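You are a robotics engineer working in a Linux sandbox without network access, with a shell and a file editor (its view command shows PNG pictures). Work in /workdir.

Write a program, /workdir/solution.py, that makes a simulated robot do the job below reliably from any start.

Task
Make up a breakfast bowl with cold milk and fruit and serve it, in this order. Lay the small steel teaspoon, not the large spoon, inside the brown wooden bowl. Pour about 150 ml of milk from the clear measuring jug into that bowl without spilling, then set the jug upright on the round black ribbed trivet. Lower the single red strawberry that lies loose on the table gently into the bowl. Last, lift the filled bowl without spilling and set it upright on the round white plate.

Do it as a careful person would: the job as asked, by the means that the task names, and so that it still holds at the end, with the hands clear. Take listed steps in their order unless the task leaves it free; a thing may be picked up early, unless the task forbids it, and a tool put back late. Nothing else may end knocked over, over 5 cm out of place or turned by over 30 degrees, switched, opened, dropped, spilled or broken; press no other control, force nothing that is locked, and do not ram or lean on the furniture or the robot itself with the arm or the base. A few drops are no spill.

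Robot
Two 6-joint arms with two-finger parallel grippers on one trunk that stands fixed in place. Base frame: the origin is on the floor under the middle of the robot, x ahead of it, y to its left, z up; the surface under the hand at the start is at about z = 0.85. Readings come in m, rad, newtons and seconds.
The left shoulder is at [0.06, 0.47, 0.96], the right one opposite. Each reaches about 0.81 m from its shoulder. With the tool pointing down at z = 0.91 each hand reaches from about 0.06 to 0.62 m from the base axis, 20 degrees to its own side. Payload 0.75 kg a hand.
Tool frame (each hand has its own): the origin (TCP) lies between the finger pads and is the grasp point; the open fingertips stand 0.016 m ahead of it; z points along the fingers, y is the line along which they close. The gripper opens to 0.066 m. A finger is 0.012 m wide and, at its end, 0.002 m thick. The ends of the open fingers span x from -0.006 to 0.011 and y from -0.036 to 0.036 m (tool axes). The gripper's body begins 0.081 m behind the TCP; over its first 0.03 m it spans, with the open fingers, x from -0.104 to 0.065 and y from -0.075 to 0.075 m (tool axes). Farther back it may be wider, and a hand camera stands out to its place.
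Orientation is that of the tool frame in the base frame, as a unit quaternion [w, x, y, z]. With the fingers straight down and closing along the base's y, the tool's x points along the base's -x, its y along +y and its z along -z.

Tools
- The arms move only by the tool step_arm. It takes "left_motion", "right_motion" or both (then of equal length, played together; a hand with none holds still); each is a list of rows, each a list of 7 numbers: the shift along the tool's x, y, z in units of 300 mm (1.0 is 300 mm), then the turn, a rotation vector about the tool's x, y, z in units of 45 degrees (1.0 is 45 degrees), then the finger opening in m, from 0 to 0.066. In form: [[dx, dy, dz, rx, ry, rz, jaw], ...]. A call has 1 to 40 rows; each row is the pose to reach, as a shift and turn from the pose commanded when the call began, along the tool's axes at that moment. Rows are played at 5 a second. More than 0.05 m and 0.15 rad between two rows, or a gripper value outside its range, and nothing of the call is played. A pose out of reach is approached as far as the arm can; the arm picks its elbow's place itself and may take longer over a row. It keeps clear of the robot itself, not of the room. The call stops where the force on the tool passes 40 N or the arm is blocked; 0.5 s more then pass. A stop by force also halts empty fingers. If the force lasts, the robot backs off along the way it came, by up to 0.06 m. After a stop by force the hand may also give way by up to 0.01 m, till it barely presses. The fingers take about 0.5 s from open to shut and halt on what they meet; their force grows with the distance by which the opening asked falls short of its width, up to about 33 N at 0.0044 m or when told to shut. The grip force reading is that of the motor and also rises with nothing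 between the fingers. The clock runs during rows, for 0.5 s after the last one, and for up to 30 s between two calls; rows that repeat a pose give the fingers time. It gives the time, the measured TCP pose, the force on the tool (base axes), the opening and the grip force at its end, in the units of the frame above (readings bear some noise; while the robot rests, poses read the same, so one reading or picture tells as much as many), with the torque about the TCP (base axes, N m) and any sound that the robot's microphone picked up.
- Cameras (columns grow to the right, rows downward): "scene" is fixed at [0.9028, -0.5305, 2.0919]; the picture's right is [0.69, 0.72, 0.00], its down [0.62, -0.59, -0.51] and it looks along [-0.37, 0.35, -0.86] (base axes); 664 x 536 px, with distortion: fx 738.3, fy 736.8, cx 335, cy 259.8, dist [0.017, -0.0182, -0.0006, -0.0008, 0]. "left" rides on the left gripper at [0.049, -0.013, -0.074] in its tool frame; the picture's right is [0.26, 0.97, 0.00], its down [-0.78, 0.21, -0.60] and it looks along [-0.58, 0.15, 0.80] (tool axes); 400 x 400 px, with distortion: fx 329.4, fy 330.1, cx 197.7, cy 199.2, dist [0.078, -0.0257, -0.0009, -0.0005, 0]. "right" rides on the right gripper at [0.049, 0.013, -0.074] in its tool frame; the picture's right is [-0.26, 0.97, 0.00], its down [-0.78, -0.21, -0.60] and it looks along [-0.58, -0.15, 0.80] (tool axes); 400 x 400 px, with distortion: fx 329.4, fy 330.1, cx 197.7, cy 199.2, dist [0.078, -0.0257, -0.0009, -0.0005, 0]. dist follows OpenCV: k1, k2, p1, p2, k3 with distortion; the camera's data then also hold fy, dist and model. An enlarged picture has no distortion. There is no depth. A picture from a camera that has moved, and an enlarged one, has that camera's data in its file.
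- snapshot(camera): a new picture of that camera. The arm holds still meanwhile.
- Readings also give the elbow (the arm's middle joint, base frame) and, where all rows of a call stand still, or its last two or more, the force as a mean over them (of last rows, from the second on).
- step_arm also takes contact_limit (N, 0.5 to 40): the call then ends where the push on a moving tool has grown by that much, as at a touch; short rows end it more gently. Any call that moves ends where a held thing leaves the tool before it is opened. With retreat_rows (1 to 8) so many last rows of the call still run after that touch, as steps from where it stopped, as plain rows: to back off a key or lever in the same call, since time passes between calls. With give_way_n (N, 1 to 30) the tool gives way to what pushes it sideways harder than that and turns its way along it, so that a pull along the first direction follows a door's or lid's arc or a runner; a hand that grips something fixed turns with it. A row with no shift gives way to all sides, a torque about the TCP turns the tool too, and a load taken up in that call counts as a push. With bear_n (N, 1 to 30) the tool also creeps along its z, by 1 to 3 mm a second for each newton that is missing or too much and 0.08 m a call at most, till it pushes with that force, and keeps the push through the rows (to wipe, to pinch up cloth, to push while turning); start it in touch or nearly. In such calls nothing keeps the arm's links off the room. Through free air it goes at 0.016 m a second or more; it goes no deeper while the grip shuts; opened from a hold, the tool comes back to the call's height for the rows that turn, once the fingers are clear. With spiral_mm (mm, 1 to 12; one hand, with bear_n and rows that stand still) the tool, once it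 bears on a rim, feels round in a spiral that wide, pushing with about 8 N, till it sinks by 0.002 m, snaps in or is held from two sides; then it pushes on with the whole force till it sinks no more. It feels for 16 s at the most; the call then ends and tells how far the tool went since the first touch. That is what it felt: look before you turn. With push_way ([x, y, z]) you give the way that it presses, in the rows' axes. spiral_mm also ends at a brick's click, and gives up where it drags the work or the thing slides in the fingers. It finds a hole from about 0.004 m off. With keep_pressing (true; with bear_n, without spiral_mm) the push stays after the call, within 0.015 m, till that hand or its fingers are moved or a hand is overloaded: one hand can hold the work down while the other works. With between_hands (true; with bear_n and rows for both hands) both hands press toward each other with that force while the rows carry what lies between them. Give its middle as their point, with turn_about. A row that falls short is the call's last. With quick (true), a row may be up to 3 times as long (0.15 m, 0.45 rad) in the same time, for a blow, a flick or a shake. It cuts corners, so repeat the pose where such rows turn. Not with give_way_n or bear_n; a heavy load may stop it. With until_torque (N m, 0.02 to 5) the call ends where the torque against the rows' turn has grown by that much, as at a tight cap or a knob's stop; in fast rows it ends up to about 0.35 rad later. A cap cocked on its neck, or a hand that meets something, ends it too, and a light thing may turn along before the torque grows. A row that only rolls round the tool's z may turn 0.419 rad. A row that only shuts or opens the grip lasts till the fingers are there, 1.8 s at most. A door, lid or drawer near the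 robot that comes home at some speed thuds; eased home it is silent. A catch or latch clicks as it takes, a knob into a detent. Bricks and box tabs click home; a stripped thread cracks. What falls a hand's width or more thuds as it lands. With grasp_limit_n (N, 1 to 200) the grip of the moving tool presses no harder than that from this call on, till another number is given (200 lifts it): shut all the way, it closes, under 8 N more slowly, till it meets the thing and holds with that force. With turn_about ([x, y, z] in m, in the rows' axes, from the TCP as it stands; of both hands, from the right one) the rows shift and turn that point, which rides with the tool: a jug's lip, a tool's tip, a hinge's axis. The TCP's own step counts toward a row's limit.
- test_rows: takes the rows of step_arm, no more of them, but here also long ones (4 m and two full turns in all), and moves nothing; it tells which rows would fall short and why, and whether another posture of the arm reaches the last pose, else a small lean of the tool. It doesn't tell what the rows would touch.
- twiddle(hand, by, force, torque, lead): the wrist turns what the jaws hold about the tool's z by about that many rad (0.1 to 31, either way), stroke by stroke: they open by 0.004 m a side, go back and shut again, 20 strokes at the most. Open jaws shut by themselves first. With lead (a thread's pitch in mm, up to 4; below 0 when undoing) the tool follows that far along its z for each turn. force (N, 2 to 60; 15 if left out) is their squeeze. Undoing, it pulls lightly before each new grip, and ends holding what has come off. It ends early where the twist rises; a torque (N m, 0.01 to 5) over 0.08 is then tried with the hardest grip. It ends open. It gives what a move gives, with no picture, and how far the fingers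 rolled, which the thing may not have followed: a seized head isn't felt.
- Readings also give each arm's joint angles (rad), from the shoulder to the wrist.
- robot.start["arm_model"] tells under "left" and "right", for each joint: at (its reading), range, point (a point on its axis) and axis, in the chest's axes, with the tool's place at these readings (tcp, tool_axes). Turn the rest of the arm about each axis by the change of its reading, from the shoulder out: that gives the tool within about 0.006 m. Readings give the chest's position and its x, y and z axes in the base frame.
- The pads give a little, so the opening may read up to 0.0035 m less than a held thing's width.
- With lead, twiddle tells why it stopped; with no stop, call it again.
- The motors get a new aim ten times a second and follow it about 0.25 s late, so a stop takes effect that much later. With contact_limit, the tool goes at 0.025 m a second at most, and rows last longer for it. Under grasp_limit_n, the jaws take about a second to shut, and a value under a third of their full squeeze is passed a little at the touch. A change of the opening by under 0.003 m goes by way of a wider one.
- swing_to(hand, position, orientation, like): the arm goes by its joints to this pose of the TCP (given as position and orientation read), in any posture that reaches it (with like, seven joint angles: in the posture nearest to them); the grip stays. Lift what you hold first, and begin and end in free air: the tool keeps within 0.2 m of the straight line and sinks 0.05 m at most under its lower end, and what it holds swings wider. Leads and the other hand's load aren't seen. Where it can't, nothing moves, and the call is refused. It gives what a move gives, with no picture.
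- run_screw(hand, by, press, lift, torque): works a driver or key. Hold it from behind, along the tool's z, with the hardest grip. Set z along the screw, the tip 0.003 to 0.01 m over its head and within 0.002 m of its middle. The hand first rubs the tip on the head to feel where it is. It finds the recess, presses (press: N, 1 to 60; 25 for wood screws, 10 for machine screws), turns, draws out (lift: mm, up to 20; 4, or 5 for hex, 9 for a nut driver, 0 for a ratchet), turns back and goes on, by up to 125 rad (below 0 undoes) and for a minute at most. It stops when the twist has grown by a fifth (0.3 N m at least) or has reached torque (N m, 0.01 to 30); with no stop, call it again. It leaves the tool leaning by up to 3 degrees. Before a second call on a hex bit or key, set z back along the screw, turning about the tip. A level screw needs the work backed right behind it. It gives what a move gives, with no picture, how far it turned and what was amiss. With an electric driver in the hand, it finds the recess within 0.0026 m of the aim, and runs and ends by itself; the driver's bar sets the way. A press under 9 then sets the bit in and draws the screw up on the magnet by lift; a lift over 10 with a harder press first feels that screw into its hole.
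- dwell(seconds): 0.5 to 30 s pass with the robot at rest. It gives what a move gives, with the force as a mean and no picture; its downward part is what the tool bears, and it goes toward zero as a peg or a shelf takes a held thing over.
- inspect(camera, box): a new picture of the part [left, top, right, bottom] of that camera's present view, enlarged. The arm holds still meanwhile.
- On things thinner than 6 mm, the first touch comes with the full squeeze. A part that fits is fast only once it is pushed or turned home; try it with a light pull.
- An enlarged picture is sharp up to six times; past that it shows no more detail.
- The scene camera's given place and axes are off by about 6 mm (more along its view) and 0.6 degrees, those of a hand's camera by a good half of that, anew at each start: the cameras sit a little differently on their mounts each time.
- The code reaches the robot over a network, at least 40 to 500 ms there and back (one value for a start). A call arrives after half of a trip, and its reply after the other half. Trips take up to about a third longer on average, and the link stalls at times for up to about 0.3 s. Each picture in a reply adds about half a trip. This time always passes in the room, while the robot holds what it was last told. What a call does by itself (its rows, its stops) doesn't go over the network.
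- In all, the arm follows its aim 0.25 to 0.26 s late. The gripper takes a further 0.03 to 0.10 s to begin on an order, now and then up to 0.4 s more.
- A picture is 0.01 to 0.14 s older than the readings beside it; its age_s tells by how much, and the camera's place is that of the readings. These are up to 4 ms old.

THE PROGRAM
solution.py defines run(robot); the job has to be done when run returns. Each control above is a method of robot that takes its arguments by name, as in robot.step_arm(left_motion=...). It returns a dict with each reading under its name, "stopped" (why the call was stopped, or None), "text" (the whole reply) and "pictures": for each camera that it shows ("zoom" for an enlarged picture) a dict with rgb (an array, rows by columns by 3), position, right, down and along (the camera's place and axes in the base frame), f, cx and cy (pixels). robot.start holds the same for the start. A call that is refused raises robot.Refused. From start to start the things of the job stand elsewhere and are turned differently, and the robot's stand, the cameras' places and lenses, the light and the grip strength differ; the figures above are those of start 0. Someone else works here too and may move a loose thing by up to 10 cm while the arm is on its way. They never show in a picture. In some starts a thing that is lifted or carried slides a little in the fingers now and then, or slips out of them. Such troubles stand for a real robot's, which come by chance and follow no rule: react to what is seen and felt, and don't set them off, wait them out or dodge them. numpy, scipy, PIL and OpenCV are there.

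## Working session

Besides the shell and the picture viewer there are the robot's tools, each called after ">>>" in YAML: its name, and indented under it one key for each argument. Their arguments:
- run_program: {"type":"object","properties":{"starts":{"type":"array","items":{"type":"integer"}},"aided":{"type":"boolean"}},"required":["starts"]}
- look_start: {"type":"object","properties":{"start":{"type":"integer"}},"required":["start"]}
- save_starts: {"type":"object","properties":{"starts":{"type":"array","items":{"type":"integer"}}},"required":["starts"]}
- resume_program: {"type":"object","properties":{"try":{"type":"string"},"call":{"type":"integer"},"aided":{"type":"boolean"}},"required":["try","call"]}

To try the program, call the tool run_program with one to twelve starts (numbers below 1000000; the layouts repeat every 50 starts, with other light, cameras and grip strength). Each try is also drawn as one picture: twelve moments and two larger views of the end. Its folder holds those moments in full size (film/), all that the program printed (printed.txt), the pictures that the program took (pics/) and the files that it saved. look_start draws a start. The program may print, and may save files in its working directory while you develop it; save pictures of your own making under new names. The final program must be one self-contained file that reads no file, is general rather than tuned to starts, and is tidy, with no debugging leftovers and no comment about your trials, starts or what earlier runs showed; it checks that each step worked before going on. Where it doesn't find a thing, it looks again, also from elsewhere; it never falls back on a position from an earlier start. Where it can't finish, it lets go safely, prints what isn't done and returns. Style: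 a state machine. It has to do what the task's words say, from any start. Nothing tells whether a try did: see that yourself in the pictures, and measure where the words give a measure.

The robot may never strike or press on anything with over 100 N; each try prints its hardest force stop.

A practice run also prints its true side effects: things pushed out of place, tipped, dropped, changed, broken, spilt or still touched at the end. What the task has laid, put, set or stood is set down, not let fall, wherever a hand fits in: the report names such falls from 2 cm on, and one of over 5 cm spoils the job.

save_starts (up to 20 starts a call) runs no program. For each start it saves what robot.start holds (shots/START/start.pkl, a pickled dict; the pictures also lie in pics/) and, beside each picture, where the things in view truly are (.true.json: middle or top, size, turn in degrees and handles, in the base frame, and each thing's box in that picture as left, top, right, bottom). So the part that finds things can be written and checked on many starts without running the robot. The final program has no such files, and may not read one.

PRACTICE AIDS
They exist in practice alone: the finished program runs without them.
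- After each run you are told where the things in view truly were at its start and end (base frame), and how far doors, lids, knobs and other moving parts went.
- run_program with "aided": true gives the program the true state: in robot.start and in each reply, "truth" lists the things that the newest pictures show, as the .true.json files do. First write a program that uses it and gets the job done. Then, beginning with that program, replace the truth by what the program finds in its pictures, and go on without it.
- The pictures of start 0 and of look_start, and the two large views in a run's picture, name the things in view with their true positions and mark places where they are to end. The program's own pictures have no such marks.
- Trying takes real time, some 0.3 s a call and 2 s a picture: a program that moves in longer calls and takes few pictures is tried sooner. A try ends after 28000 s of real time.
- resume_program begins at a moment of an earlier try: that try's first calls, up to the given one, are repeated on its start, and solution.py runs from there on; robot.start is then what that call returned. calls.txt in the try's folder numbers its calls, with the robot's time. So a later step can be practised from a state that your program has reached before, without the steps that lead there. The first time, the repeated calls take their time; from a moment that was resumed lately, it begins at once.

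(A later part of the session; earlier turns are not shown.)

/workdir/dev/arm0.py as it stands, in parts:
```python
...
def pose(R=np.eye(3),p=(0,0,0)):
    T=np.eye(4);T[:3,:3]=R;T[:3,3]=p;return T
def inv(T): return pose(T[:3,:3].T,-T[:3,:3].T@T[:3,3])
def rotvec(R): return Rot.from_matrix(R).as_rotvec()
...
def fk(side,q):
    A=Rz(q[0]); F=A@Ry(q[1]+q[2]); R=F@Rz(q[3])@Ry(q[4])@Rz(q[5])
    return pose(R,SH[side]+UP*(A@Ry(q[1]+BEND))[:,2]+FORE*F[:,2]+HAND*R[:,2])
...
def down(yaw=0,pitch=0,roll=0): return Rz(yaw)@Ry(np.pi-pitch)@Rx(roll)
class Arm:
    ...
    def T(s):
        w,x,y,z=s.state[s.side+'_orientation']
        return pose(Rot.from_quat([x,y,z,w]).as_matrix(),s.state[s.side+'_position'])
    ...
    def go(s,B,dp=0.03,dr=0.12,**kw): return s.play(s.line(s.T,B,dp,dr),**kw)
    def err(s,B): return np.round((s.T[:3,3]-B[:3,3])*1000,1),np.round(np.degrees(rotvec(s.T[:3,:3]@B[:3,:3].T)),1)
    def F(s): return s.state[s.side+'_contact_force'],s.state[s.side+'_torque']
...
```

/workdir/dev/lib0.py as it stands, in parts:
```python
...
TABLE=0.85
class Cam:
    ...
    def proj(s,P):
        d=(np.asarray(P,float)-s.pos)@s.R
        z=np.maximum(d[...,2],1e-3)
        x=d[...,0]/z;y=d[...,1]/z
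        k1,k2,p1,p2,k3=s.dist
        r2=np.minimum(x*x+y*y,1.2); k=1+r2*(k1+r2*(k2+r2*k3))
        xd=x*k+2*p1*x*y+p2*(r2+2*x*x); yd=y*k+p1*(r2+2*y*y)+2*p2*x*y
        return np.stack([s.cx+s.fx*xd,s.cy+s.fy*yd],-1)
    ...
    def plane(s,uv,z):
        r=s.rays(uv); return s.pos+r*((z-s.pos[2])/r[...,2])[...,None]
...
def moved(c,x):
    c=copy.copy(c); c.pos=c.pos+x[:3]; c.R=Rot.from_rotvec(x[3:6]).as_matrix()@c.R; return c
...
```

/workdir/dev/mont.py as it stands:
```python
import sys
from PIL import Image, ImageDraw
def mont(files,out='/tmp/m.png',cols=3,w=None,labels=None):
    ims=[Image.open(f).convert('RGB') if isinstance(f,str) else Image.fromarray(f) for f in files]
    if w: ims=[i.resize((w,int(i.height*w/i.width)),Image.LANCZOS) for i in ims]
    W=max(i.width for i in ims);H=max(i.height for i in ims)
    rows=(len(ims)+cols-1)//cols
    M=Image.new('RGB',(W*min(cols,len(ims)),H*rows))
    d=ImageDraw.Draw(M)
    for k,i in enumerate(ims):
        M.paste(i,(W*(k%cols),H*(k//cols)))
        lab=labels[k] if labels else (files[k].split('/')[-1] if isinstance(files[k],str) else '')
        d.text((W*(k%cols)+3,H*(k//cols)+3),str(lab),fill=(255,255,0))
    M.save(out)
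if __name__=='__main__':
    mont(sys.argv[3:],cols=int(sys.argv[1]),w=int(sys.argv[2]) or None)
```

View /tmp/m.png

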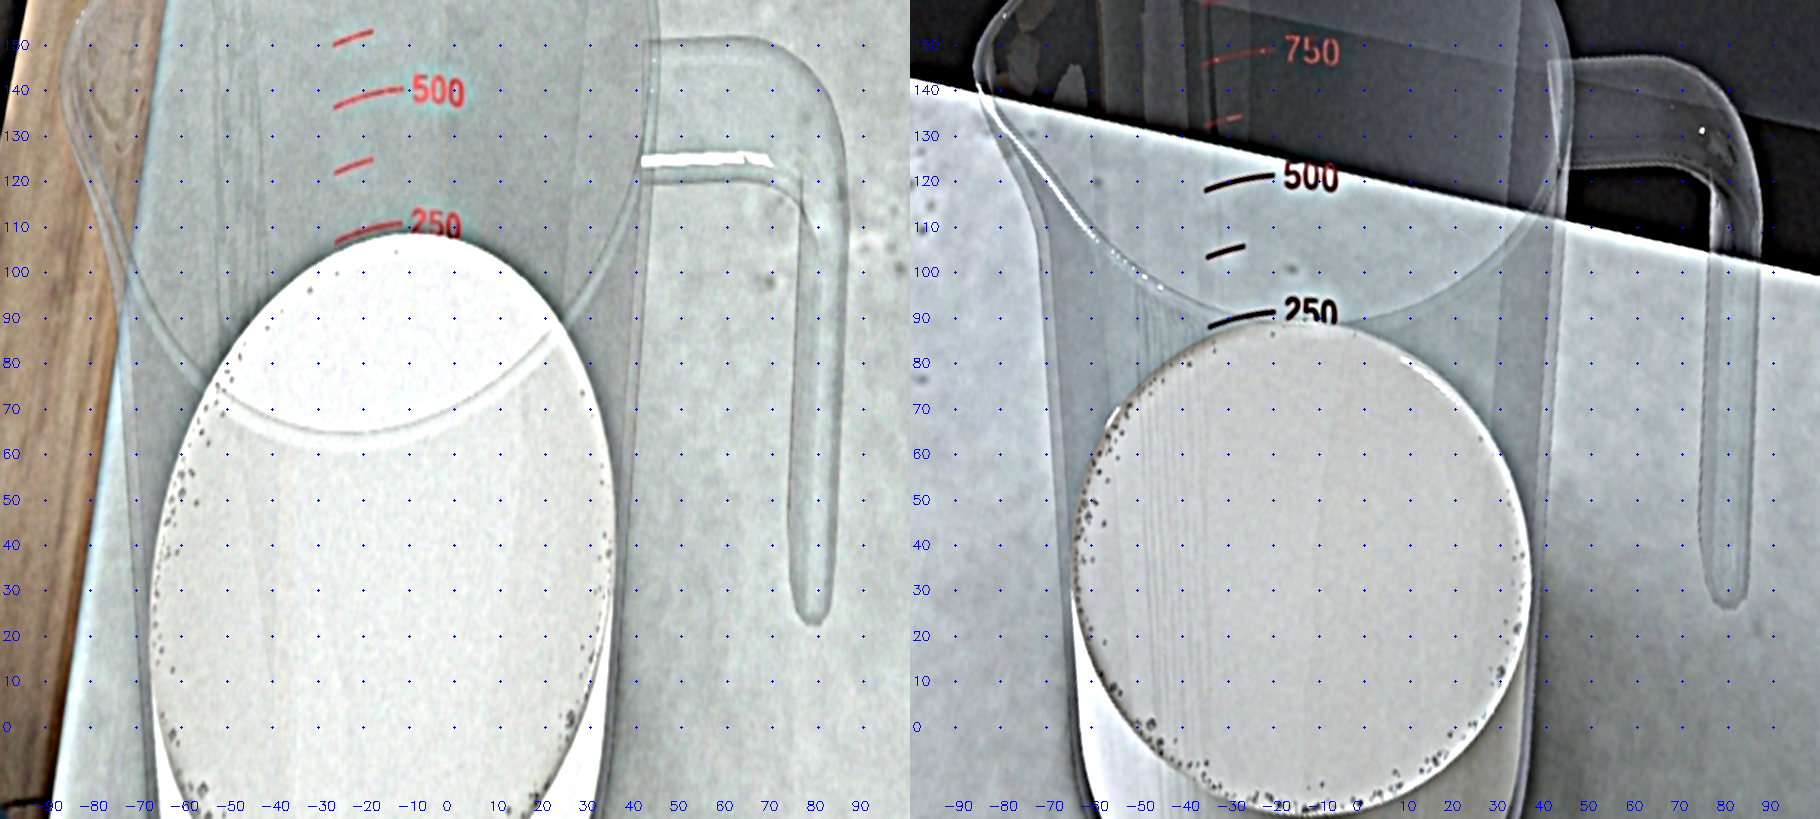

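```bash
cd /workdir; cat > dev/tex.py <<'E'
from lib0 import *
X0,X1,Y0,Y1,RES=0.18,0.95,-0.55,0.62,0.001
GRID=np.stack([*np.meshgrid(np.arange(X0,X1,RES),np.arange(Y0,Y1,RES),indexing='ij')],-1)
GRID=np.concatenate([GRID,np.full(GRID.shape[:2]+(1,),TABLE)],-1)
def blur(a,s): return cv2.GaussianBlur(a,(0,0),s)
def bare(cam):
    a=cam.rgb.astype(np.float32); g=np.log(a.mean(2)+10); b=blur(a,2); s=blur(g,1.5)
    sat=(b.max(2)-b.min(2))/(b.max(2)+10)
    grad=np.hypot(cv2.Sobel(s,-1,1,0),cv2.Sobel(s,-1,0,1))/8
    bad=(sat>0.25)|(b.mean(2)<62)|(b.min(2)>252)|(grad>0.03)
    ok=cv2.erode((~bad).astype(np.uint8),np.ones((7,7),np.uint8),borderValue=0,borderType=cv2.BORDER_CONSTANT)
    return g,ok.astype(np.float32)
def grain(cam,layers=None,s1=1.0,s2=5.0):
    g,ok=layers or bare(cam)
    uv=cam.proj(GRID[::1,::1]).astype(np.float32)
    g=cv2.remap(g,uv[...,0],uv[...,1],cv2.INTER_LINEAR); ok=(cv2.remap(ok,uv[...,0],uv[...,1],cv2.INTER_LINEAR)>0.99).astype(np.float32)
    h=(blur(g*ok,s1)/(blur(ok,s1)+1e-6)-blur(g*ok,s2)/(blur(ok,s2)+1e-6))*ok
    h=(h-blur(h,s2)/(blur(ok,s2)+1e-6))*ok
    sd=np.sqrt(blur(h*h,8)/(blur(ok,8)+1e-6))+0.003
    return np.clip(h/sd,-2.5,2.5)*ok,ok
def make_map(cams):
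    H=0;W=0
    for c in cams:
        g,ok=bare(c); h,ok=grain(c,(blur(g,0.7),ok)); H=H+h; W=W+ok
    return H/np.maximum(W,1),np.minimum(W,1)
def matches(cam,layers,M,reach,half=22,step=22):
    h,ok=grain(cam,layers); H,OK=M; out=[]
    cover=cv2.blur(ok,(2*half+1,)*2); cov2=cv2.blur(OK,(2*half+1,)*2)
    Hp=cv2.copyMakeBorder(H,*[reach]*4,cv2.BORDER_CONSTANT)
    for i in range(half,h.shape[0]-half,step):
        for j in range(half,h.shape[1]-half,step):
            if cover[i,j]<0.5 or cov2[i,j]<0.3: continue
            t=h[i-half:i+half+1,j-half:j+half+1]
            r=cv2.matchTemplate(Hp[i-half:i+half+1+2*reach,j-half:j+half+1+2*reach],t,cv2.TM_CCORR)/np.sqrt((t*t).sum())
            a,b=np.unravel_index(np.argmax(r),r.shape)
            if not(0<a<2*reach and 0<b<2*reach): continue
            sub=lambda m,c,p:0.5*(m-p)/(m-2*c+p)
            d=np.array([a-reach+sub(*r[a-1:a+2,b]),b-reach+sub(*r[a,b-1:b+2]),0])*RES
            out.append(np.r_[cam.proj(GRID[i,j]),GRID[i,j]+d,GRID[i,j,:2],r[a,b]])
    return np.array(out).reshape(-1,8)
def locate(cam,M):
    L=bare(cam); x=np.zeros(6); info=[]
    for reach,tol in ((50,0.004),(12,0.002),(6,0.0012)):
        m=matches(moved(cam,x),L,M,reach); n0=len(m)
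        m=m[m[:,7]>6]
        if len(m)<6: return None,None,info
        _,inl=cv2.findHomography(m[:,5:7],m[:,2:4],cv2.RANSAC,tol)
        m=m[inl[:,0]>0]; info.append((n0,len(inl),len(m)))
        f=lambda x:np.r_[((moved(cam,x).plane(m[:,:2],TABLE)-m[:,2:5])[:,:2]/0.0005).ravel(),x[:3]/0.01,x[3:]/0.06]
        o=least_squares(f,x,loss='soft_l1',x_scale=1e-3); x=o.x
    C=np.linalg.inv(o.jac.T@o.jac)
    info.append((np.round(np.sqrt(np.mean(o.fun[:-6]**2))*.5,2),np.round(np.median(m[:,7]),1),np.round(np.sqrt(np.diag(C))*1000,1).tolist()))
    return x,m,info
E
cat > /tmp/a.py <<'E'
import sys,time; sys.path.insert(0,'/workdir/dev')
from tex import *; from arm0 import *
np.set_printoptions(suppress=True,linewidth=200,legacy='1.25')
X=pickle.load(open('dev/scenefix.pkl','rb')); R={}
for s in (1,10,5):
    d=pickle.load(open(f'runs/007_start{s}/data.pkl','rb'))
    M=make_map([moved(Cam(t),X[s]) for t in d['tiles']])
    for k,v in enumerate(d['views']):
        c=Cam(v['pic']); x,m,info=locate(c,M)
        if x is None: print(s,k,info); continue
        c2=moved(c,x); T=pose(c2.R,c2.pos)@inv(pose(c.R,c.pos))@v['T']
        R[s,k]=(v['side'],v['q'],v['T'],T,v['F'],len(m))
        if s==10 or len(m)<30: print(s,k,np.round((T[:3,3]-v['T'][:3,3])*1000,1),np.round(np.degrees(x[3:]),1),*info)
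pickle.dump(R,open('/tmp/R.pkl','wb'))
E
time python3 /tmp/a.py
```

```text
10 0 [-4.7  6.4 12.4] [0.  0.9 0.4] (380, 377, 354) (385, 369, 367) (376, 369, 344) (0.98, 15.9, [0.1, 0.2, 0.3, 0.3, 0.4, 0.2])
10 1 [-2.4  4.8 11.6] [-0.   0.9  0.2] (295, 295, 291) (306, 305, 302) (306, 304, 295) (0.7, 16.8, [0.1, 0.2, 0.2, 0.3, 0.3, 0.3])
10 2 [ 4.   9.  11.9] [-0.8  0.8 -0.1] (234, 193, 162) (231, 186, 182) (216, 186, 176) (0.39, 17.3, [0.2, 0.2, 0.3, 0.5, 0.6, 0.4])
10 3 [5.  7.  9.3] [-1.6  0.4  0.6] (206, 187, 117) (194, 156, 146) (184, 152, 140) (0.57, 15.3, [0.4, 0.2, 0.3, 0.4, 0.9, 0.3])
10 4 [ 3.7  5.  11. ] [-1.5  0.2  0. ] (104, 104, 90) (106, 103, 102) (106, 103, 101) (0.57, 16.6, [0.4, 0.4, 0.3, 1.0, 1.1, 0.6])
10 5 [ 7.3  9.7 11.3] [-1.3  0.6 -0.3] (254, 202, 144) (247, 175, 170) (229, 174, 170) (0.45, 17.8, [0.3, 0.2, 0.3, 0.7, 1.0, 0.4])
10 6 [ 0.   8.6 13.6] [-0.4  0.7  0. ] (220, 220, 213) (228, 224, 224) (227, 224, 217) (0.64, 18.8, [0.2, 0.2, 0.3, 0.5, 0.6, 0.3])
10 7 [-1.   3.6  7.6] [0.2 1.  0.4] (265, 262, 247) (266, 259, 257) (262, 258, 251) (0.64, 18.0, [0.2, 0.2, 0.3, 0.5, 0.3, 0.2])
10 8 [-2.7 -0.2 10.6] [-0.2  0.5 -0. ] (209, 203, 166) (207, 185, 169) (204, 181, 166) (0.52, 16.7, [0.4, 0.2, 0.3, 0.5, 1.0, 0.4])
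10 9 [ 0.1  7.4 13.9] [-0.4  0.8  0.2] (266, 266, 260) (275, 271, 269) (276, 272, 267) (0.62, 18.4, [0.2, 0.2, 0.3, 0.4, 0.5, 0.3])
10 10 [ 1.7 10.4 10.1] [-0.9  0.8  0.2] (196, 166, 155) (197, 160, 160) (187, 160, 159) (0.39, 19.0, [0.2, 0.3, 0.3, 0.8, 0.7, 0.6])
10 11 [ 3.1 11.6 11.8] [-1.   0.7 -0.4] (220, 187, 179) (226, 198, 198) (228, 199, 197) (0.38, 18.8, [0.2, 0.3, 0.3, 0.7, 0.6, 0.4])
10 12 [ 3.1 11.6 11.9] [-1.   0.7 -0.3] (222, 191, 178) (230, 198, 197) (218, 198, 196) (0.35, 19.0, [0.2, 0.3, 0.3, 0.7, 0.6, 0.4])
10 13 [ 3.2 11.1 12. ] [-0.9  0.6 -0.4] (229, 199, 183) (243, 204, 203) (223, 204, 202) (0.39, 19.4, [0.2, 0.3, 0.3, 0.7, 0.6, 0.4])
10 14 [ 0.6 12.4 13.7] [-1.2  0.7  0.3] (398, 365, 298) (390, 339, 328) (387, 334, 324) (0.61, 16.0, [0.1, 0.2, 0.2, 0.3, 0.3, 0.2])
10 15 [ 0.7  7.8 10.2] [-0.4  0.8  0. ] (262, 219, 176) (268, 202, 189) (245, 196, 179) (0.57, 15.5, [0.2, 0.2, 0.3, 0.4, 0.5, 0.3])
10 16 [1.6 8.6 7.4] [-0.4  0.9  0.6] (147, 133, 104) (134, 109, 104) (128, 108, 103) (0.4, 16.4, [0.1, 0.2, 0.3, 0.6, 0.7, 0.5])
10 17 [1.6 8.  7.7] [-0.2  0.9  0.5] (162, 147, 107) (150, 124, 116) (137, 118, 111) (0.41, 16.7, [0.1, 0.3, 0.4, 0.9, 0.7, 0.4])
10 18 [-1.   8.6  2.3] [ 1.8 -0.5  1.1] (324, 294, 234) (320, 267, 254) (308, 257, 250) (0.58, 19.8, [0.1, 0.2, 0.2, 0.4, 0.4, 0.2])
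10 19 [-1.   8.4  1.7] [ 1.8 -0.6  1.2] (262, 230, 183) (257, 206, 195) (248, 201, 196) (0.54, 21.1, [0.1, 0.2, 0.3, 0.5, 0.5, 0.4])
10 20 [-4.5  6.8  1.9] [ 2.  -0.7  1.4] (358, 354, 251) (417, 407, 395) (405, 396, 390) (0.38, 20.5, [0.1, 0.1, 0.2, 0.1, 0.2, 0.2])
10 21 [-7.3  2.6 -1.9] [ 1.7 -0.9  1.1] (246, 235, 175) (268, 246, 224) (253, 235, 211) (0.46, 16.3, [0.2, 0.1, 0.2, 0.2, 0.3, 0.2])
10 22 [-7.2 -3.8 -4.4] [ 1.  -0.   0.9] (155, 148, 113) (156, 137, 113) (149, 130, 112) (0.29, 19.5, [0.4, 0.3, 0.3, 0.7, 1.2, 0.6])
10 23 [-4.5  6.2 -4.9] [ 1.1 -0.   1.3] (476, 466, 435) (498, 480, 473) (487, 476, 467) (0.45, 20.7, [0.1, 0.1, 0.1, 0.1, 0.1, 0.1])
10 24 [1.3 5.3 1.9] [ 1.3 -1.   1.1] (151, 128, 64) (134, 80, 70) (116, 73, 65) (0.26, 18.0, [0.4, 0.7, 0.4, 1.9, 1.4, 0.9])
10 25 [ 3.9  2.  -0.7] [ 0.9 -1.   0.9] (129, 119, 56) (112, 88, 66) (89, 73, 66) (0.39, 17.4, [0.7, 0.6, 0.4, 1.9, 1.6, 0.9])
10 26 [-0.7 -1.4  1.6] [ 0.9 -1.4  1.3] (133, 126, 76) (127, 103, 81) (92, 82, 81) (0.31, 19.5, [0.8, 0.9, 0.5, 2.3, 2.1, 1.2])
10 27 [0.7 6.4 2.9] [ 1.5 -0.8  1.1] (199, 160, 99) (196, 115, 104) (162, 108, 105) (0.3, 18.0, [0.2, 0.4, 0.3, 0.7, 0.8, 0.5])
10 28 [-2.9  6.9  5. ] [ 1.5 -1.   1.3] (245, 241, 205) (268, 259, 258) (267, 259, 251) (0.31, 21.3, [0.2, 0.1, 0.2, 0.3, 0.4, 0.3])
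10 29 [-2.6  6.3  2.8] [ 1.7 -0.9  1.3] (287, 280, 229) (313, 299, 299) (316, 301, 297) (0.34, 20.7, [0.1, 0.1, 0.2, 0.2, 0.4, 0.2])
10 30 [-1.4  7.   3.7] [ 1.7 -0.9  1.3] (305, 298, 230) (333, 320, 320) (330, 322, 322) (0.33, 21.3, [0.1, 0.1, 0.2, 0.2, 0.4, 0.2])
10 31 [-0.7  7.9  8.3] [ 2.5 -1.8  1.3] (282, 272, 152) (331, 310, 307) (331, 312, 309) (0.31, 21.2, [0.1, 0.1, 0.2, 0.2, 0.4, 0.2])
10 32 [-2.4  5.4 -0.1] [ 1.6 -1.1  1.3] (414, 383, 220) (452, 386, 359) (427, 372, 359) (0.42, 19.9, [0.1, 0.1, 0.2, 0.2, 0.3, 0.2])
10 33 [-4.5 10.8  4.8] [ 2.  -0.2  1.5] (325, 322, 275) (359, 356, 356) (361, 356, 355) (0.72, 19.9, [0.2, 0.1, 0.2, 0.2, 0.3, 0.2])
10 34 [-4.4 11.9  3.3] [ 1.8 -0.1  1.2] (77, 77, 72) (79, 79, 79) (80, 80, 79) (0.57, 16.9, [0.2, 0.2, 0.3, 0.5, 0.7, 0.5])
10 35 [-5.1  9.3  4.4] [ 2.1 -0.2  1.4] (345, 339, 283) (377, 373, 373) (380, 376, 373) (0.73, 20.1, [0.1, 0.1, 0.2, 0.2, 0.3, 0.2])
real	1m41.499s
user	1m34.421s
sys	0m9.168s
```

```bash
cd /workdir; cat > /tmp/b.py <<'E'
import sys,time; sys.path.insert(0,'/workdir/dev')
from lib0 import *; from arm0 import *
np.set_printoptions(suppress=True,linewidth=200,legacy='1.25',precision=2)
R=pickle.load(open('/tmp/R.pkl','rb'))
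def jac(side,q):
    T=fk(side,q); J=[]
    for i in range(6):
        d=np.zeros(6);d[i]=1e-6;U=fk(side,q+d); J.append(np.r_[U[:3,3]-T[:3,3],rotvec(U[:3,:3]@T[:3,:3].T)]/1e-6)
    return np.array(J).T
def diff(A,B): return np.r_[A[:3,3]-B[:3,3],rotvec(A[:3,:3]@B[:3,:3].T)]
for s in (1,10,5):
  for side in ('left','right'):
    V=[v for (ss,k),v in R.items() if ss==s and v[0]==side and k%18<15]
    C=pose(p=(0.049,0,-0.074))
    def model(x,v): return fk(side,v[1]+x[:6])@inv(fk(side,v[1]))@v[2]@C@pose(Rot.from_rotvec(x[9:12]).as_matrix(),x[6:9])@inv(C)
    f=lambda x:np.r_[np.concatenate([diff(v[3],model(x,v))/np.repeat([0.001,0.004],3) for v in V]),x[:6]/0.03,x[6:9]/0.003,x[9:12]/0.005]
    o=least_squares(f,np.zeros(12)); r=o.fun[:-12].reshape(-1,6)*np.repeat([1,0.229],3)
    print(s,side,np.degrees(o.x[:6]),o.x[6:9]*1000,np.degrees(o.x[9:]),'rms',r.std(0))
    if s==5:
      for v in V:
        J=jac(side,v[1]); print('   ',np.degrees(np.linalg.solve(J,diff(v[3],model(o.x,v)))),J.T@np.r_[v[4][0],v[4][1]],v[1])
E
python3 /tmp/b.py
```

```text
1 left [-0.07 -1.52 -0.04 -1.65 -1.25 -1.99] [7.01 1.83 2.59] [ 0.25 -0.33 -0.07] rms [1.99 2.2  5.84 0.69 0.9  0.08]
1 right [-0.55 -0.48  0.39  1.27 -0.12  0.04] [-2.99 -4.73  2.48] [-0.16 -0.28  0.04] rms [0.36 0.34 0.26 0.05 0.04 0.02]
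10 left [ 1.02 -0.16  0.18 -1.26  0.17  0.47] [  3.57   3.71 -10.87] [-0.17 -0.22 -0.01] rms [1.84 1.83 1.66 0.33 0.29 0.2 ]
10 right [ 0.05 -0.82 -0.09  0.63 -0.42 -0.83] [-1.91  4.2   6.78] [-0.3  -0.42 -0.06] rms [1.21 1.46 2.97 0.26 0.38 0.15]
5 left [ 0.71 -0.92  0.5  -3.   -0.85 -1.01] [-2.62 -0.22  4.78] [ 0.21 -0.23 -0.03] rms [0.88 0.97 0.94 0.06 0.07 0.07]
    [-0.26  0.17 -0.34  0.06  0.05 -0.18] [0.28 1.99 5.83 0.19 3.67 0.05] [-1.04  0.24  1.05 -0.    1.85 -1.05]
    [-0.17 -0.88  1.88  0.02 -1.13 -0.2 ] [-0.46 -2.46 -3.84 -0.23 -3.67  0.01] [-0.97  0.72  0.42  0.    2.01 -0.96]
    [-0.11 -0.31  0.59  0.06 -0.34 -0.06] [-0.39 -3.13 -6.5  -0.07 -5.9  -0.08] [-0.77  0.62  0.58 -0.    1.95  0.11]
    [ 0.01 -0.3   0.37  0.03 -0.17  0.11] [ 0.47 -1.31 -5.31  0.13 -3.74 -0.01] [-0.51  0.32  1.07 -0.    1.75  1.42]
    [ 0.06 -2.77  5.54 -0.15 -2.88 -0.1 ] [-0.2  -0.56  0.48 -0.    1.37 -0.06] [-0.56  0.81  0.25  0.    2.11  2.25]
    [  0.03   5.7  -11.33  -0.04   5.73   0.02] [-0.3  -0.78  0.25 -0.16  1.19  0.07] [-0.55  0.81  0.23 -0.    2.12  1.74]
    [ 0.16  3.56 -7.1  -0.15  3.58 -0.02] [ 0.26 -0.51  0.7   0.16  1.74 -0.01] [-0.55  0.79  0.25 -0.    2.1  -0.55]
    [ 0.09 -1.1   2.21 -0.03 -1.18  0.09] [ 0.23  2.3   0.16  0.12 -1.63  0.04] [-0.69  0.64  0.54  0.    1.96 -1.73]
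    [ 0.07 -1.42  2.83 -0.03 -1.52  0.07] [ 0.27 -0.81 -4.15  0.06 -4.77  0.02] [-0.69  0.63  0.55 -0.    1.96 -2.61]
    [ 0.07 -0.52  1.1  -0.07 -0.6   0.04] [ 0.23 -3.1  -3.09  0.02 -1.67  0.01] [-0.68  0.63  0.55 -0.    1.96 -0.68]
    [-0.02 -0.98  1.91  0.13 -0.99  0.02] [ 0.16 -3.92 -4.49  0.12 -2.96 -0.03] [-0.7   0.63  0.6   0.    1.57  0.  ]
    [-0.03 -2.92  5.94  0.03 -3.02 -0.11] [-0.69  0.8   1.35 -0.14  1.66 -0.07] [-0.67  0.79  0.27 -0.01  1.95  0.03]
    [ 0.08 -0.51  1.01 -0.07 -0.5  -0.05] [-0.44 -1.17 -0.77 -0.07 -0.31 -0.01] [-0.66  0.8   0.24 -0.04  1.99  0.03]
    [ -0.05  18.21 -36.78   0.24  18.59   0.5 ] [ 0.26 -0.26  0.25  0.06  0.73 -0.02] [-0.68  0.81  0.22  0.03  2.03  0.04]
    [ 0.12  0.04 -0.51 -0.    0.4   0.25] [-0.57 -0.41 -4.56 -0.27 -3.27 -0.01] [-0.53 -0.07  1.52 -0.    1.69  0.17]
5 right [-0.9   0.41 -0.69  1.35  1.9   1.58] [ 3.14 -0.65 -0.75] [ 0.1  -0.35  0.05] rms [0.64 0.8  0.98 0.09 0.23 0.03]
    [-0.17 -0.21  0.3   0.05  0.   -0.14] [ 0.09 -1.15 -5.95  0.06 -4.64  0.02] [1.04 0.24 1.06 0.   1.84 1.04]
    [-0.03  0.47 -1.15  0.05  0.74  0.01] [-0.5   3.3   5.27 -0.13  5.11 -0.08] [0.96 0.7  0.43 0.   2.01 0.96]
    [-0.07  0.34 -0.73 -0.02  0.42 -0.11] [ 0.34 -2.82 -6.71  0.23 -6.57  0.02] [ 0.77  0.64  0.55  0.    1.96 -0.1 ]
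    [-0.1   0.15 -0.05  0.05 -0.12 -0.08] [-0.18 -0.86 -6.03  0.01 -4.56 -0.01] [ 0.51  0.32  1.06  0.01  1.75 -1.42]
    [-0.05 -5.84 11.86  0.14 -6.07  0.05] [ 0.07 -0.24  0.52  0.13  1.16 -0.02] [ 0.55  0.77  0.25 -0.01  2.09 -2.24]
    [  0.05 -17.29  35.02  -0.04 -17.77   0.02] [ 0.58  1.15  0.32  0.21 -0.47 -0.02] [ 0.55  0.83  0.21  0.    2.11 -0.84]
    [ 0.18 -8.8  17.1  -0.25 -9.11  0.1 ] [-0.05  2.58  0.92 -0.02 -0.69 -0.03] [0.55 0.82 0.22 0.   2.12 0.55]
    [-0.02  0.89 -1.72  0.03  0.99  0.03] [-0.05 -2.33 -6.33 -0.12 -6.58  0.01] [0.69 0.64 0.53 0.   1.97 1.74]
    [ 0.12  0.9  -1.6  -0.06  0.9   0.01] [-0.07 -0.2  -3.06 -0.12 -3.83 -0.01] [0.69 0.64 0.53 0.   1.96 2.61]
    [-0.    0.97 -1.91  0.02  1.14  0.01] [-0.05 -0.12 -2.15 -0.08 -2.71  0.09] [0.69 0.64 0.55 0.   1.96 0.69]
    [ 0.02  0.84 -1.64  0.17  0.95  0.08] [-0.23 -1.33 -4.84 -0.01 -5.06 -0.  ] [0.7  0.63 0.61 0.   1.56 0.  ]
    [-0.01  1.17 -2.35  0.02  1.31  0.  ] [ 0.45 -1.86 -1.46  0.16 -0.97  0.03] [ 0.67  0.74  0.28  0.    1.97 -0.03]
    [-0.04  0.54 -1.04  0.1   0.56  0.01] [ 0.15 -1.03 -1.89  0.01 -2.27  0.01] [ 0.66  0.74  0.31  0.04  1.98 -0.03]
    [ 0.01 -2.2   4.45  0.05 -2.19  0.1 ] [ 0.02 -1.73 -0.89  0.06 -0.03 -0.02] [ 0.68  0.76  0.25 -0.03  2.04 -0.04]
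    [-0.23  0.09  0.17 -0.04 -0.17 -0.27] [ 0.1  -0.67 -5.19  0.15 -2.78  0.03] [ 0.53 -0.07  1.52  0.    1.7  -0.17]
```

```bash
cd /workdir; cat > dev/e2.py <<'E'
def run(robot):
    st=dict(robot.start); out={'start':robot.start,'views':[]}
    L=Arm(robot,'left',st); A=Arm(robot,'right',st)
    L.go(pose(down(-0.3),(0.45,0.45,1.1)))
    cmd=pose(down(0.6),(0.33,-0.11,1.0))
    x,y,z,w=Rot.from_matrix(cmd[:3,:3]).as_quat()
    st.update(robot.swing_to(hand='right',position=cmd[:3,3].tolist(),orientation=[w,x,y,z]))
    def rep(l): print(l,*A.err(cmd),A.F()[0],round(A.T[2,3],4),st['time'],st['stopped'] or '')
    rep('swing')
    def mv(d,n,smooth=True,**kw):
        nonlocal cmd
        t=np.arange(1,n+1)/n
        if smooth: t=t*t*(3-2*t)
        rows=[[*(cmd[:3,:3].T@np.array(d)*k/0.3),0,0,0,A.jaw] for k in t]
        st.update(robot.step_arm(right_motion=np.array(rows).tolist(),**kw)); cmd=pose(cmd[:3,:3],cmd[:3,3]+d)
        if st['stopped']: cmd=A.T
        rep(f'{d} {n}')
    def dw(t): st.update(robot.dwell(seconds=t)); rep(f' dwell {t}')
    dw(2)
    for n in (4,10,25):
        mv((0,0,0.08),n);dw(1); mv((0,0,-0.08),n);dw(1)
    dw(5)
    for i in range(6): mv((0,0,-0.003),2)
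    for i in range(7): mv((0,0,0.003),2)
    for i in range(4): mv((0.002,0.003,0),2)
    for i in range(4): mv((0.003,-0.002,0),2)
    for arm in (L,A):
      for j in (0.066,0.04,0.02,0.0):
        arm.jaw=j; st.update(robot.step_arm(**{arm.side+'_motion':[[0,0,0,0,0,0,j]]*3}))
        out['views'].append(dict(side=arm.side,T=arm.T,jaw=st[arm.side+'_opening'],pic=robot.snapshot(camera=arm.side)['pictures'][arm.side]))
        print(j,st[arm.side+'_opening'],st[arm.side+'_finger_force'])
    A.jaw=0.04
    mv((0,0,-0.1),12)
    p=robot.start['pictures']['scene']
    def zoom(P,r):
        d=np.array(P)-p['position']; z=d@p['along']; u,v=p['cx']+p['f']*(d@p['right'])/z, p['cy']+p['f']*(d@p['down'])/z; k=r*p['f']/z
        return robot.inspect(camera='scene',box=[max(0,int(u-k)),max(0,int(v-k)),min(664,int(u+k)),min(536,int(v+k))])['pictures']['zoom']
    out['hand']=(A.T,zoom(A.T[:3,3]+[0,0,0.08],0.13))
    for i in range(14): mv((0,0,-0.004),2)
    mv((0,0,0.06),8); mv((0,0,-0.02),5)
    for i in range(3): mv((0,0,-0.04),10,False,contact_limit=4)
    print(st['text'])
    mv((0,0,0.06),8)
    pickle.dump(out,open('data.pkl','wb'))
E
cat dev/arm0.py dev/e2.py > solution.py
```

```text
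(no output)
```

>>> run_program:
  starts: [13]
  aided: true

```text
start 13: the program ran to its end; ended at 128 s after 75 calls; force stops 0; side effects: none; picture: runs/008_start13/film.png
truly, at the start (base frame, m): teaspoon middle [0.278, -0.015, 0.857], turned 104.0 degrees; wooden bowl middle [0.445, -0.053, 0.882], turned 43.0 degrees; measuring jug middle [0.338, 0.181, 0.922], turned 48.0 degrees; trivet top [0.64, 0.19, 0.868], turned -86.0 degrees; strawberry middle [0.295, -0.258, 0.863], turned -117.0 degrees; side plate middle [0.482, -0.317, 0.86], turned -48.0 degrees
truly, at the end (base frame, m): teaspoon middle [0.278, -0.015, 0.857], turned 104.0 degrees; wooden bowl middle [0.445, -0.053, 0.882], turned 43.0 degrees; measuring jug middle [0.338, 0.181, 0.922], turned 48.0 degrees; trivet top [0.64, 0.19, 0.868], turned -86.0 degrees; strawberry middle [0.295, -0.258, 0.863], turned -117.0 degrees; side plate middle [0.482, -0.317, 0.86], turned -48.0 degrees; kitchen scale tare button middle [0.664, -0.305, 0.869], slid to -0.0 (shut 0.0, open 0.002); trivet middle [0.64, 0.19, 0.859], turned -86.0 degrees; kitchen scale middle [0.75, -0.25, 0.859], turned -90.0 degrees
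truly, parts that move: kitchen scale tare button slides from 0 (shut) to 2 (open) mm: -0 at the start, -0 to -0 on the way, -0 at the end
9] 0.8732 106.8 
(0, 0, -0.004) 2 [-1.5 -0.5 -2.2] [-0.4  0.4  0.1] [1.2, 2.5, 7.1] 0.8688 108.1 
(0, 0, -0.004) 2 [-1.4 -0.3  1.6] [-0.4  0.4  0.3] [1.3, 2.3, 13.6] 0.8686 109.5 
(0, 0, -0.004) 2 [-1.4 -0.1  5.5] [-0.2  0.2  0.5] [2.7, 3.7, 19.7] 0.8685 110.8 
(0, 0, -0.004) 2 [-1.4 -0.1  9.5] [0.1 0.  0.6] [1.6, 3.1, 22.9] 0.8685 112.1 
(0, 0, -0.004) 2 [-1.4 -0.1 13.5] [ 0.3 -0.2  0.6] [-1.2, -2.3, 27.6] 0.8685 113.5 
(0, 0, -0.004) 2 [-1.4  0.2 17.2] [ 0.4 -0.1  0.8] [-0.9, -2.2, 32.4] 0.8682 114.8 
(0, 0, -0.004) 2 [-1.4  0.4 21.1] [ 0.6 -0.3  1. ] [-2.1, -5.3, 37.9] 0.8681 116.1 
(0, 0, 0.06) 8 [ -4.6  -4.4 -23.3] [-2.3  1.9  0.1] [-0.9, -1.2, -9.3] 0.8837 118.7 
(0, 0, -0.02) 5 [-2.  -1.3 -7. ] [-1.   0.9  0.1] [7.2, 7.1, 2.5] 0.88 120.6 
(0, 0, -0.04) 10 [0. 0. 0.] [0. 0. 0.] [-7.4, -8.8, -3.5] 0.8742 122.4 stopped in row 4 (right hand): the force on the tool changed by as much as was asked; the commanded pose now lies on the row's line, as far along as the tool got
(0, 0, -0.04) 10 [0. 0. 0.] [0. 0. 0.] [-3.1, -2.3, -1.7] 0.874 124.0 stopped in row 3 (right hand): the force on the tool changed by as much as was asked; the commanded pose now lies on the row's line, as far along as the tool got
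(0, 0, -0.04) 10 [0. 0. 0.] [0. 0. 0.] [-2.5, -3.7, -2.3] 0.8731 125.5 stopped in row 3 (right hand): the force on the tool changed by as much as was asked; the commanded pose now lies on the row's line, as far along as the tool got
time: 125.5
left_position: [0.4487, 0.4524, 1.0975]
left_orientation: [0.0, 0.149, 0.989, -0.009]
left_contact_force: [-0.1, -0.2, -0.6]
left_torque: [0.03, 0.06, 0.04]
left_opening: 0.0
left_finger_force: 25.5
left_joint angles: [0.037, 0.115, 0.0, 1.302, 0.017, 1.728, -0.258]
left_elbow: [0.1529, 0.4669, 1.251]
right_position: [0.3475, -0.1082, 0.8731]
right_orientation: [-0.009, -0.297, 0.955, -0.004]
right_contact_force: [-2.5, -3.7, -2.3]
right_torque: [0.32, -0.28, 0.02]
right_opening: 0.04
right_finger_force: 0.1
right_joint angles: [0.899, 0.487, 0.0, 1.511, 0.002, 1.162, 0.295]
right_elbow: [0.1801, -0.3189, 1.197]
right joints allow a turn about the tool's z of: [2.618, -3.316]
chest position: [0.0001, -0.0, 0.9601]
chest axes: [[1.0, 0.0, 0.0], [0.0, 1.0, 0.0], [0.0, 0.0, 1.0]]
stopped in row 3 (right hand): the force on the tool changed by as much as was asked; the commanded pose now lies on the row's line, as far along as the tool got
(0, 0, 0.06) 8 [ -0.7  -1.6 -12. ] [-1.4  1.  -0.1] [0.2, -0.3, -9.0] 0.9211 128.1
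```

```bash
cd /workdir; head -66 runs/008_start13/printed.txt; python3 dev/mont.py 5 400 runs/008_start13/pics/0[1-9]*.png
```

```text
swing [-2.3  0.3 -0.6] [-0.4  0.4  0.1] [1.9, 2.8, 6.7] 0.9994 5.0 
 dwell 2 [-1.7  0.  -3. ] [-0.6  0.4  0.2] [-2.3, -1.3, 3.0] 0.997 7.9 
(0, 0, 0.08) 4 [-1.1 -0.1 -6.1] [-0.8  0.6 -0. ] [-11.3, -16.5, -10.8] 1.0739 9.7 
 dwell 1 [-1.1  0.2 -4.7] [-0.6  0.5 -0. ] [-11.3, -15.4, -8.4] 1.0753 11.6 
(0, 0, -0.08) 4 [ -0.5   0.2 -10.6] [-1.3  1.   0.2] [6.9, 10.0, 4.5] 0.9894 13.3 
 dwell 1 [ -0.7   0.1 -11.3] [-1.3  1.   0.2] [5.7, 8.5, 4.2] 0.9887 15.3 
(0, 0, 0.08) 10 [-0.5 -0.5 -8.5] [-0.8  0.7  0.1] [-10.4, -14.0, -10.3] 1.0715 18.2 
 dwell 1 [-0.2 -0.3 -7.6] [-0.8  0.6  0.1] [-10.5, -12.7, -9.3] 1.0724 20.1 
(0, 0, -0.08) 10 [ -0.3   0.1 -10. ] [-1.3  1.   0.2] [7.2, 10.0, 5.5] 0.99 23.1 
 dwell 1 [ -0.4   0.  -10.4] [-1.3  1.   0.2] [4.2, 5.8, 1.7] 0.9896 25.0 
(0, 0, 0.08) 25 [-0.2 -0.4 -6.8] [-0.8  0.6  0.1] [-11.6, -16.0, -10.9] 1.0732 30.9 
 dwell 1 [-0.1 -0.2 -6.6] [-0.8  0.6  0.1] [-10.3, -13.7, -8.7] 1.0734 32.9 
(0, 0, -0.08) 25 [ -0.2   0.5 -10. ] [-1.3  1.   0.1] [6.7, 9.0, 4.9] 0.99 38.8 
 dwell 1 [ -0.3   0.3 -10.3] [-1.3  1.   0.1] [5.0, 7.2, 3.2] 0.9897 40.8 
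 dwell 5 [ -0.6  -0.2 -10.8] [-1.3  1.   0.1] [2.4, 3.7, 2.5] 0.9892 46.7 
(0, 0, -0.003) 2 [-0.3  0.2 -8.3] [-1.2  0.9  0.2] [6.8, 9.2, 5.0] 0.9887 48.0 
(0, 0, -0.003) 2 [-0.2 -0.1 -8.4] [-1.1  1.   0.2] [7.4, 8.1, 4.6] 0.9856 49.4 
(0, 0, -0.003) 2 [-0.1  0.5 -7.1] [-1.   0.8  0.2] [5.2, 8.6, 4.9] 0.9839 50.7 
(0, 0, -0.003) 2 [-0.1  0.  -7.4] [-1.1  0.9  0.1] [6.5, 7.2, 4.6] 0.9806 52.0 
(0, 0, -0.003) 2 [-0.4  0.1 -5.8] [-0.9  0.7  0.2] [4.2, 6.7, 5.9] 0.9792 53.5 
(0, 0, -0.003) 2 [-0.2  0.  -5.5] [-0.9  0.8  0.2] [4.3, 6.9, 6.0] 0.9765 54.8 
(0, 0, 0.003) 2 [-0.3 -0.2 -9. ] [-0.9  0.7  0.2] [-2.7, -2.1, -1.9] 0.976 56.1 
(0, 0, 0.003) 2 [ -1.2  -1.2 -11. ] [-1.2  0.9  0.2] [-7.2, -10.0, -5.9] 0.977 57.5 
(0, 0, 0.003) 2 [ -1.1  -1.5 -12.2] [-1.3  1.   0.1] [-6.8, -8.5, -6.7] 0.9788 58.9 
(0, 0, 0.003) 2 [ -0.7  -1.  -12. ] [-1.3  1.   0.1] [-7.2, -9.4, -7.2] 0.982 60.2 
(0, 0, 0.003) 2 [ -0.9  -1.  -12.9] [-1.4  1.1  0.1] [-5.3, -8.7, -7.4] 0.9841 61.5 
(0, 0, 0.003) 2 [ -0.4  -0.7 -12.8] [-1.3  1.   0.1] [-6.4, -10.2, -6.9] 0.9872 62.9 
(0, 0, 0.003) 2 [ -0.9  -1.4 -14.9] [-1.6  1.2  0.1] [-5.6, -6.9, -7.2] 0.9881 64.2 
(0.002, 0.003, 0) 2 [-1.5 -2.3 -9.9] [-1.1  0.9  0.2] [-8.9, -11.8, -6.7] 0.9931 65.5 
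(0.002, 0.003, 0) 2 [-2.  -2.9 -5.9] [-0.8  0.6  0.1] [-11.3, -14.6, -6.6] 0.9971 66.9 
(0.002, 0.003, 0) 2 [-1.1 -2.1 -5.9] [-0.8  0.6  0.1] [-10.3, -14.8, -6.5] 0.9971 68.2 
(0.002, 0.003, 0) 2 [-0.7 -1.8 -6. ] [-0.8  0.6  0.1] [-10.6, -15.1, -6.0] 0.997 69.5 
(0.003, -0.002, 0) 2 [-2.5 -0.6 -5.9] [-0.8  0.5  0.1] [-11.4, -14.3, -5.6] 0.9971 70.9 
(0.003, -0.002, 0) 2 [-2.5 -0.6 -5.8] [-0.8  0.6  0.1] [-11.9, -13.2, -5.7] 0.9972 72.2 
(0.003, -0.002, 0) 2 [-2.7 -0.4 -6. ] [-0.8  0.5  0.1] [-8.6, -9.1, -3.3] 0.997 73.5 
(0.003, -0.002, 0) 2 [-2.7 -0.6 -6. ] [-0.7  0.6  0.2] [-12.8, -15.2, -5.8] 0.997 74.9 
0.066 0.0661 0.1
0.04 0.04 0.1
0.02 0.0199 0.0
0.0 0.0 25.6
0.066 0.0661 0.2
0.04 0.04 0.0
0.02 0.0199 0.0
0.0 0.0 25.7
(0, 0, -0.1) 12 [-1.9 -0.1 -1.7] [-0.4  0.4  0.1] [2.1, 2.4, 5.9] 0.9013 96.8 
(0, 0, -0.004) 2 [-2.  -0.5 -1.6] [-0.4  0.4  0.1] [1.9, 3.3, 5.8] 0.8974 98.8 
(0, 0, -0.004) 2 [-1.8 -0.9 -2.5] [-0.4  0.5  0.1] [2.7, 3.9, 6.1] 0.8925 100.1 
(0, 0, -0.004) 2 [-1.8 -0.3 -2.2] [-0.4  0.4  0.1] [2.7, 2.7, 6.3] 0.8888 101.5 
(0, 0, -0.004) 2 [-1.9 -0.8 -1.8] [-0.4  0.5  0.1] [1.8, 2.2, 5.2] 0.8852 102.8 
(0, 0, -0.004) 2 [-1.5 -0.5 -1.4] [-0.4  0.5  0.1] [1.5, 3.1, 6.8] 0.8816 104.1 
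(0, 0, -0.004) 2 [-1.3  0.  -1.2] [-0.4  0.5  0.1] [0.8, 2.3, 6.1] 0.8778 105.5 
(0, 0, -0.004) 2 [-1.5  0.  -1.8] [-0.4  0.5  0.1] [2.0, 3.9, 5.9] 0.8732 106.8 
(0, 0, -0.004) 2 [-1.5 -0.5 -2.2] [-0.4  0.4  0.1] [1.2, 2.5, 7.1] 0.8688 108.1 
(0, 0, -0.004) 2 [-1.4 -0.3  1.6] [-0.4  0.4  0.3] [1.3, 2.3, 13.6] 0.8686 109.5 
(0, 0, -0.004) 2 [-1.4 -0.1  5.5] [-0.2  0.2  0.5] [2.7, 3.7, 19.7] 0.8685 110.8 
(0, 0, -0.004) 2 [-1.4 -0.1  9.5] [0.1 0.  0.6] [1.6, 3.1, 22.9] 0.8685 112.1 
(0, 0, -0.004) 2 [-1.4 -0.1 13.5] [ 0.3 -0.2  0.6] [-1.2, -2.3, 27.6] 0.8685 113.5 
(0, 0, -0.004) 2 [-1.4  0.2 17.2] [ 0.4 -0.1  0.8] [-0.9, -2.2, 32.4] 0.8682 114.8 
(0, 0, -0.004) 2 [-1.4  0.4 21.1] [ 0.6 -0.3  1. ] [-2.1, -5.3, 37.9] 0.8681 116.1 
(0, 0, 0.06) 8 [ -4.6  -4.4 -23.3] [-2.3  1.9  0.1] [-0.9, -1.2, -9.3] 0.8837 118.7 
(0, 0, -0.02) 5 [-2.  -1.3 -7. ] [-1.   0.9  0.1] [7.2, 7.1, 2.5] 0.88 120.6 
(0, 0, -0.04) 10 [0. 0. 0.] [0. 0. 0.] [-7.4, -8.8, -3.5] 0.8742 122.4 stopped in row 4 (right hand): the force on the tool changed by as much as was asked; the commanded pose now lies on the row's line, as far along as the tool got
(0, 0, -0.04) 10 [0. 0. 0.] [0. 0. 0.] [-3.1, -2.3, -1.7] 0.874 124.0 stopped in row 3 (right hand): the force on the tool changed by as much as was asked; the commanded pose now lies on the row's line, as far along as the tool got
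(0, 0, -0.04) 10 [0. 0. 0.] [0. 0. 0.] [-2.5, -3.7, -2.3] 0.8731 125.5 stopped in row 3 (right hand): the force on the tool changed by as much as was asked; the commanded pose now lies on the row's line, as far along as the tool got
time: 125.5
left_position: [0.4487, 0.4524, 1.0975]
```

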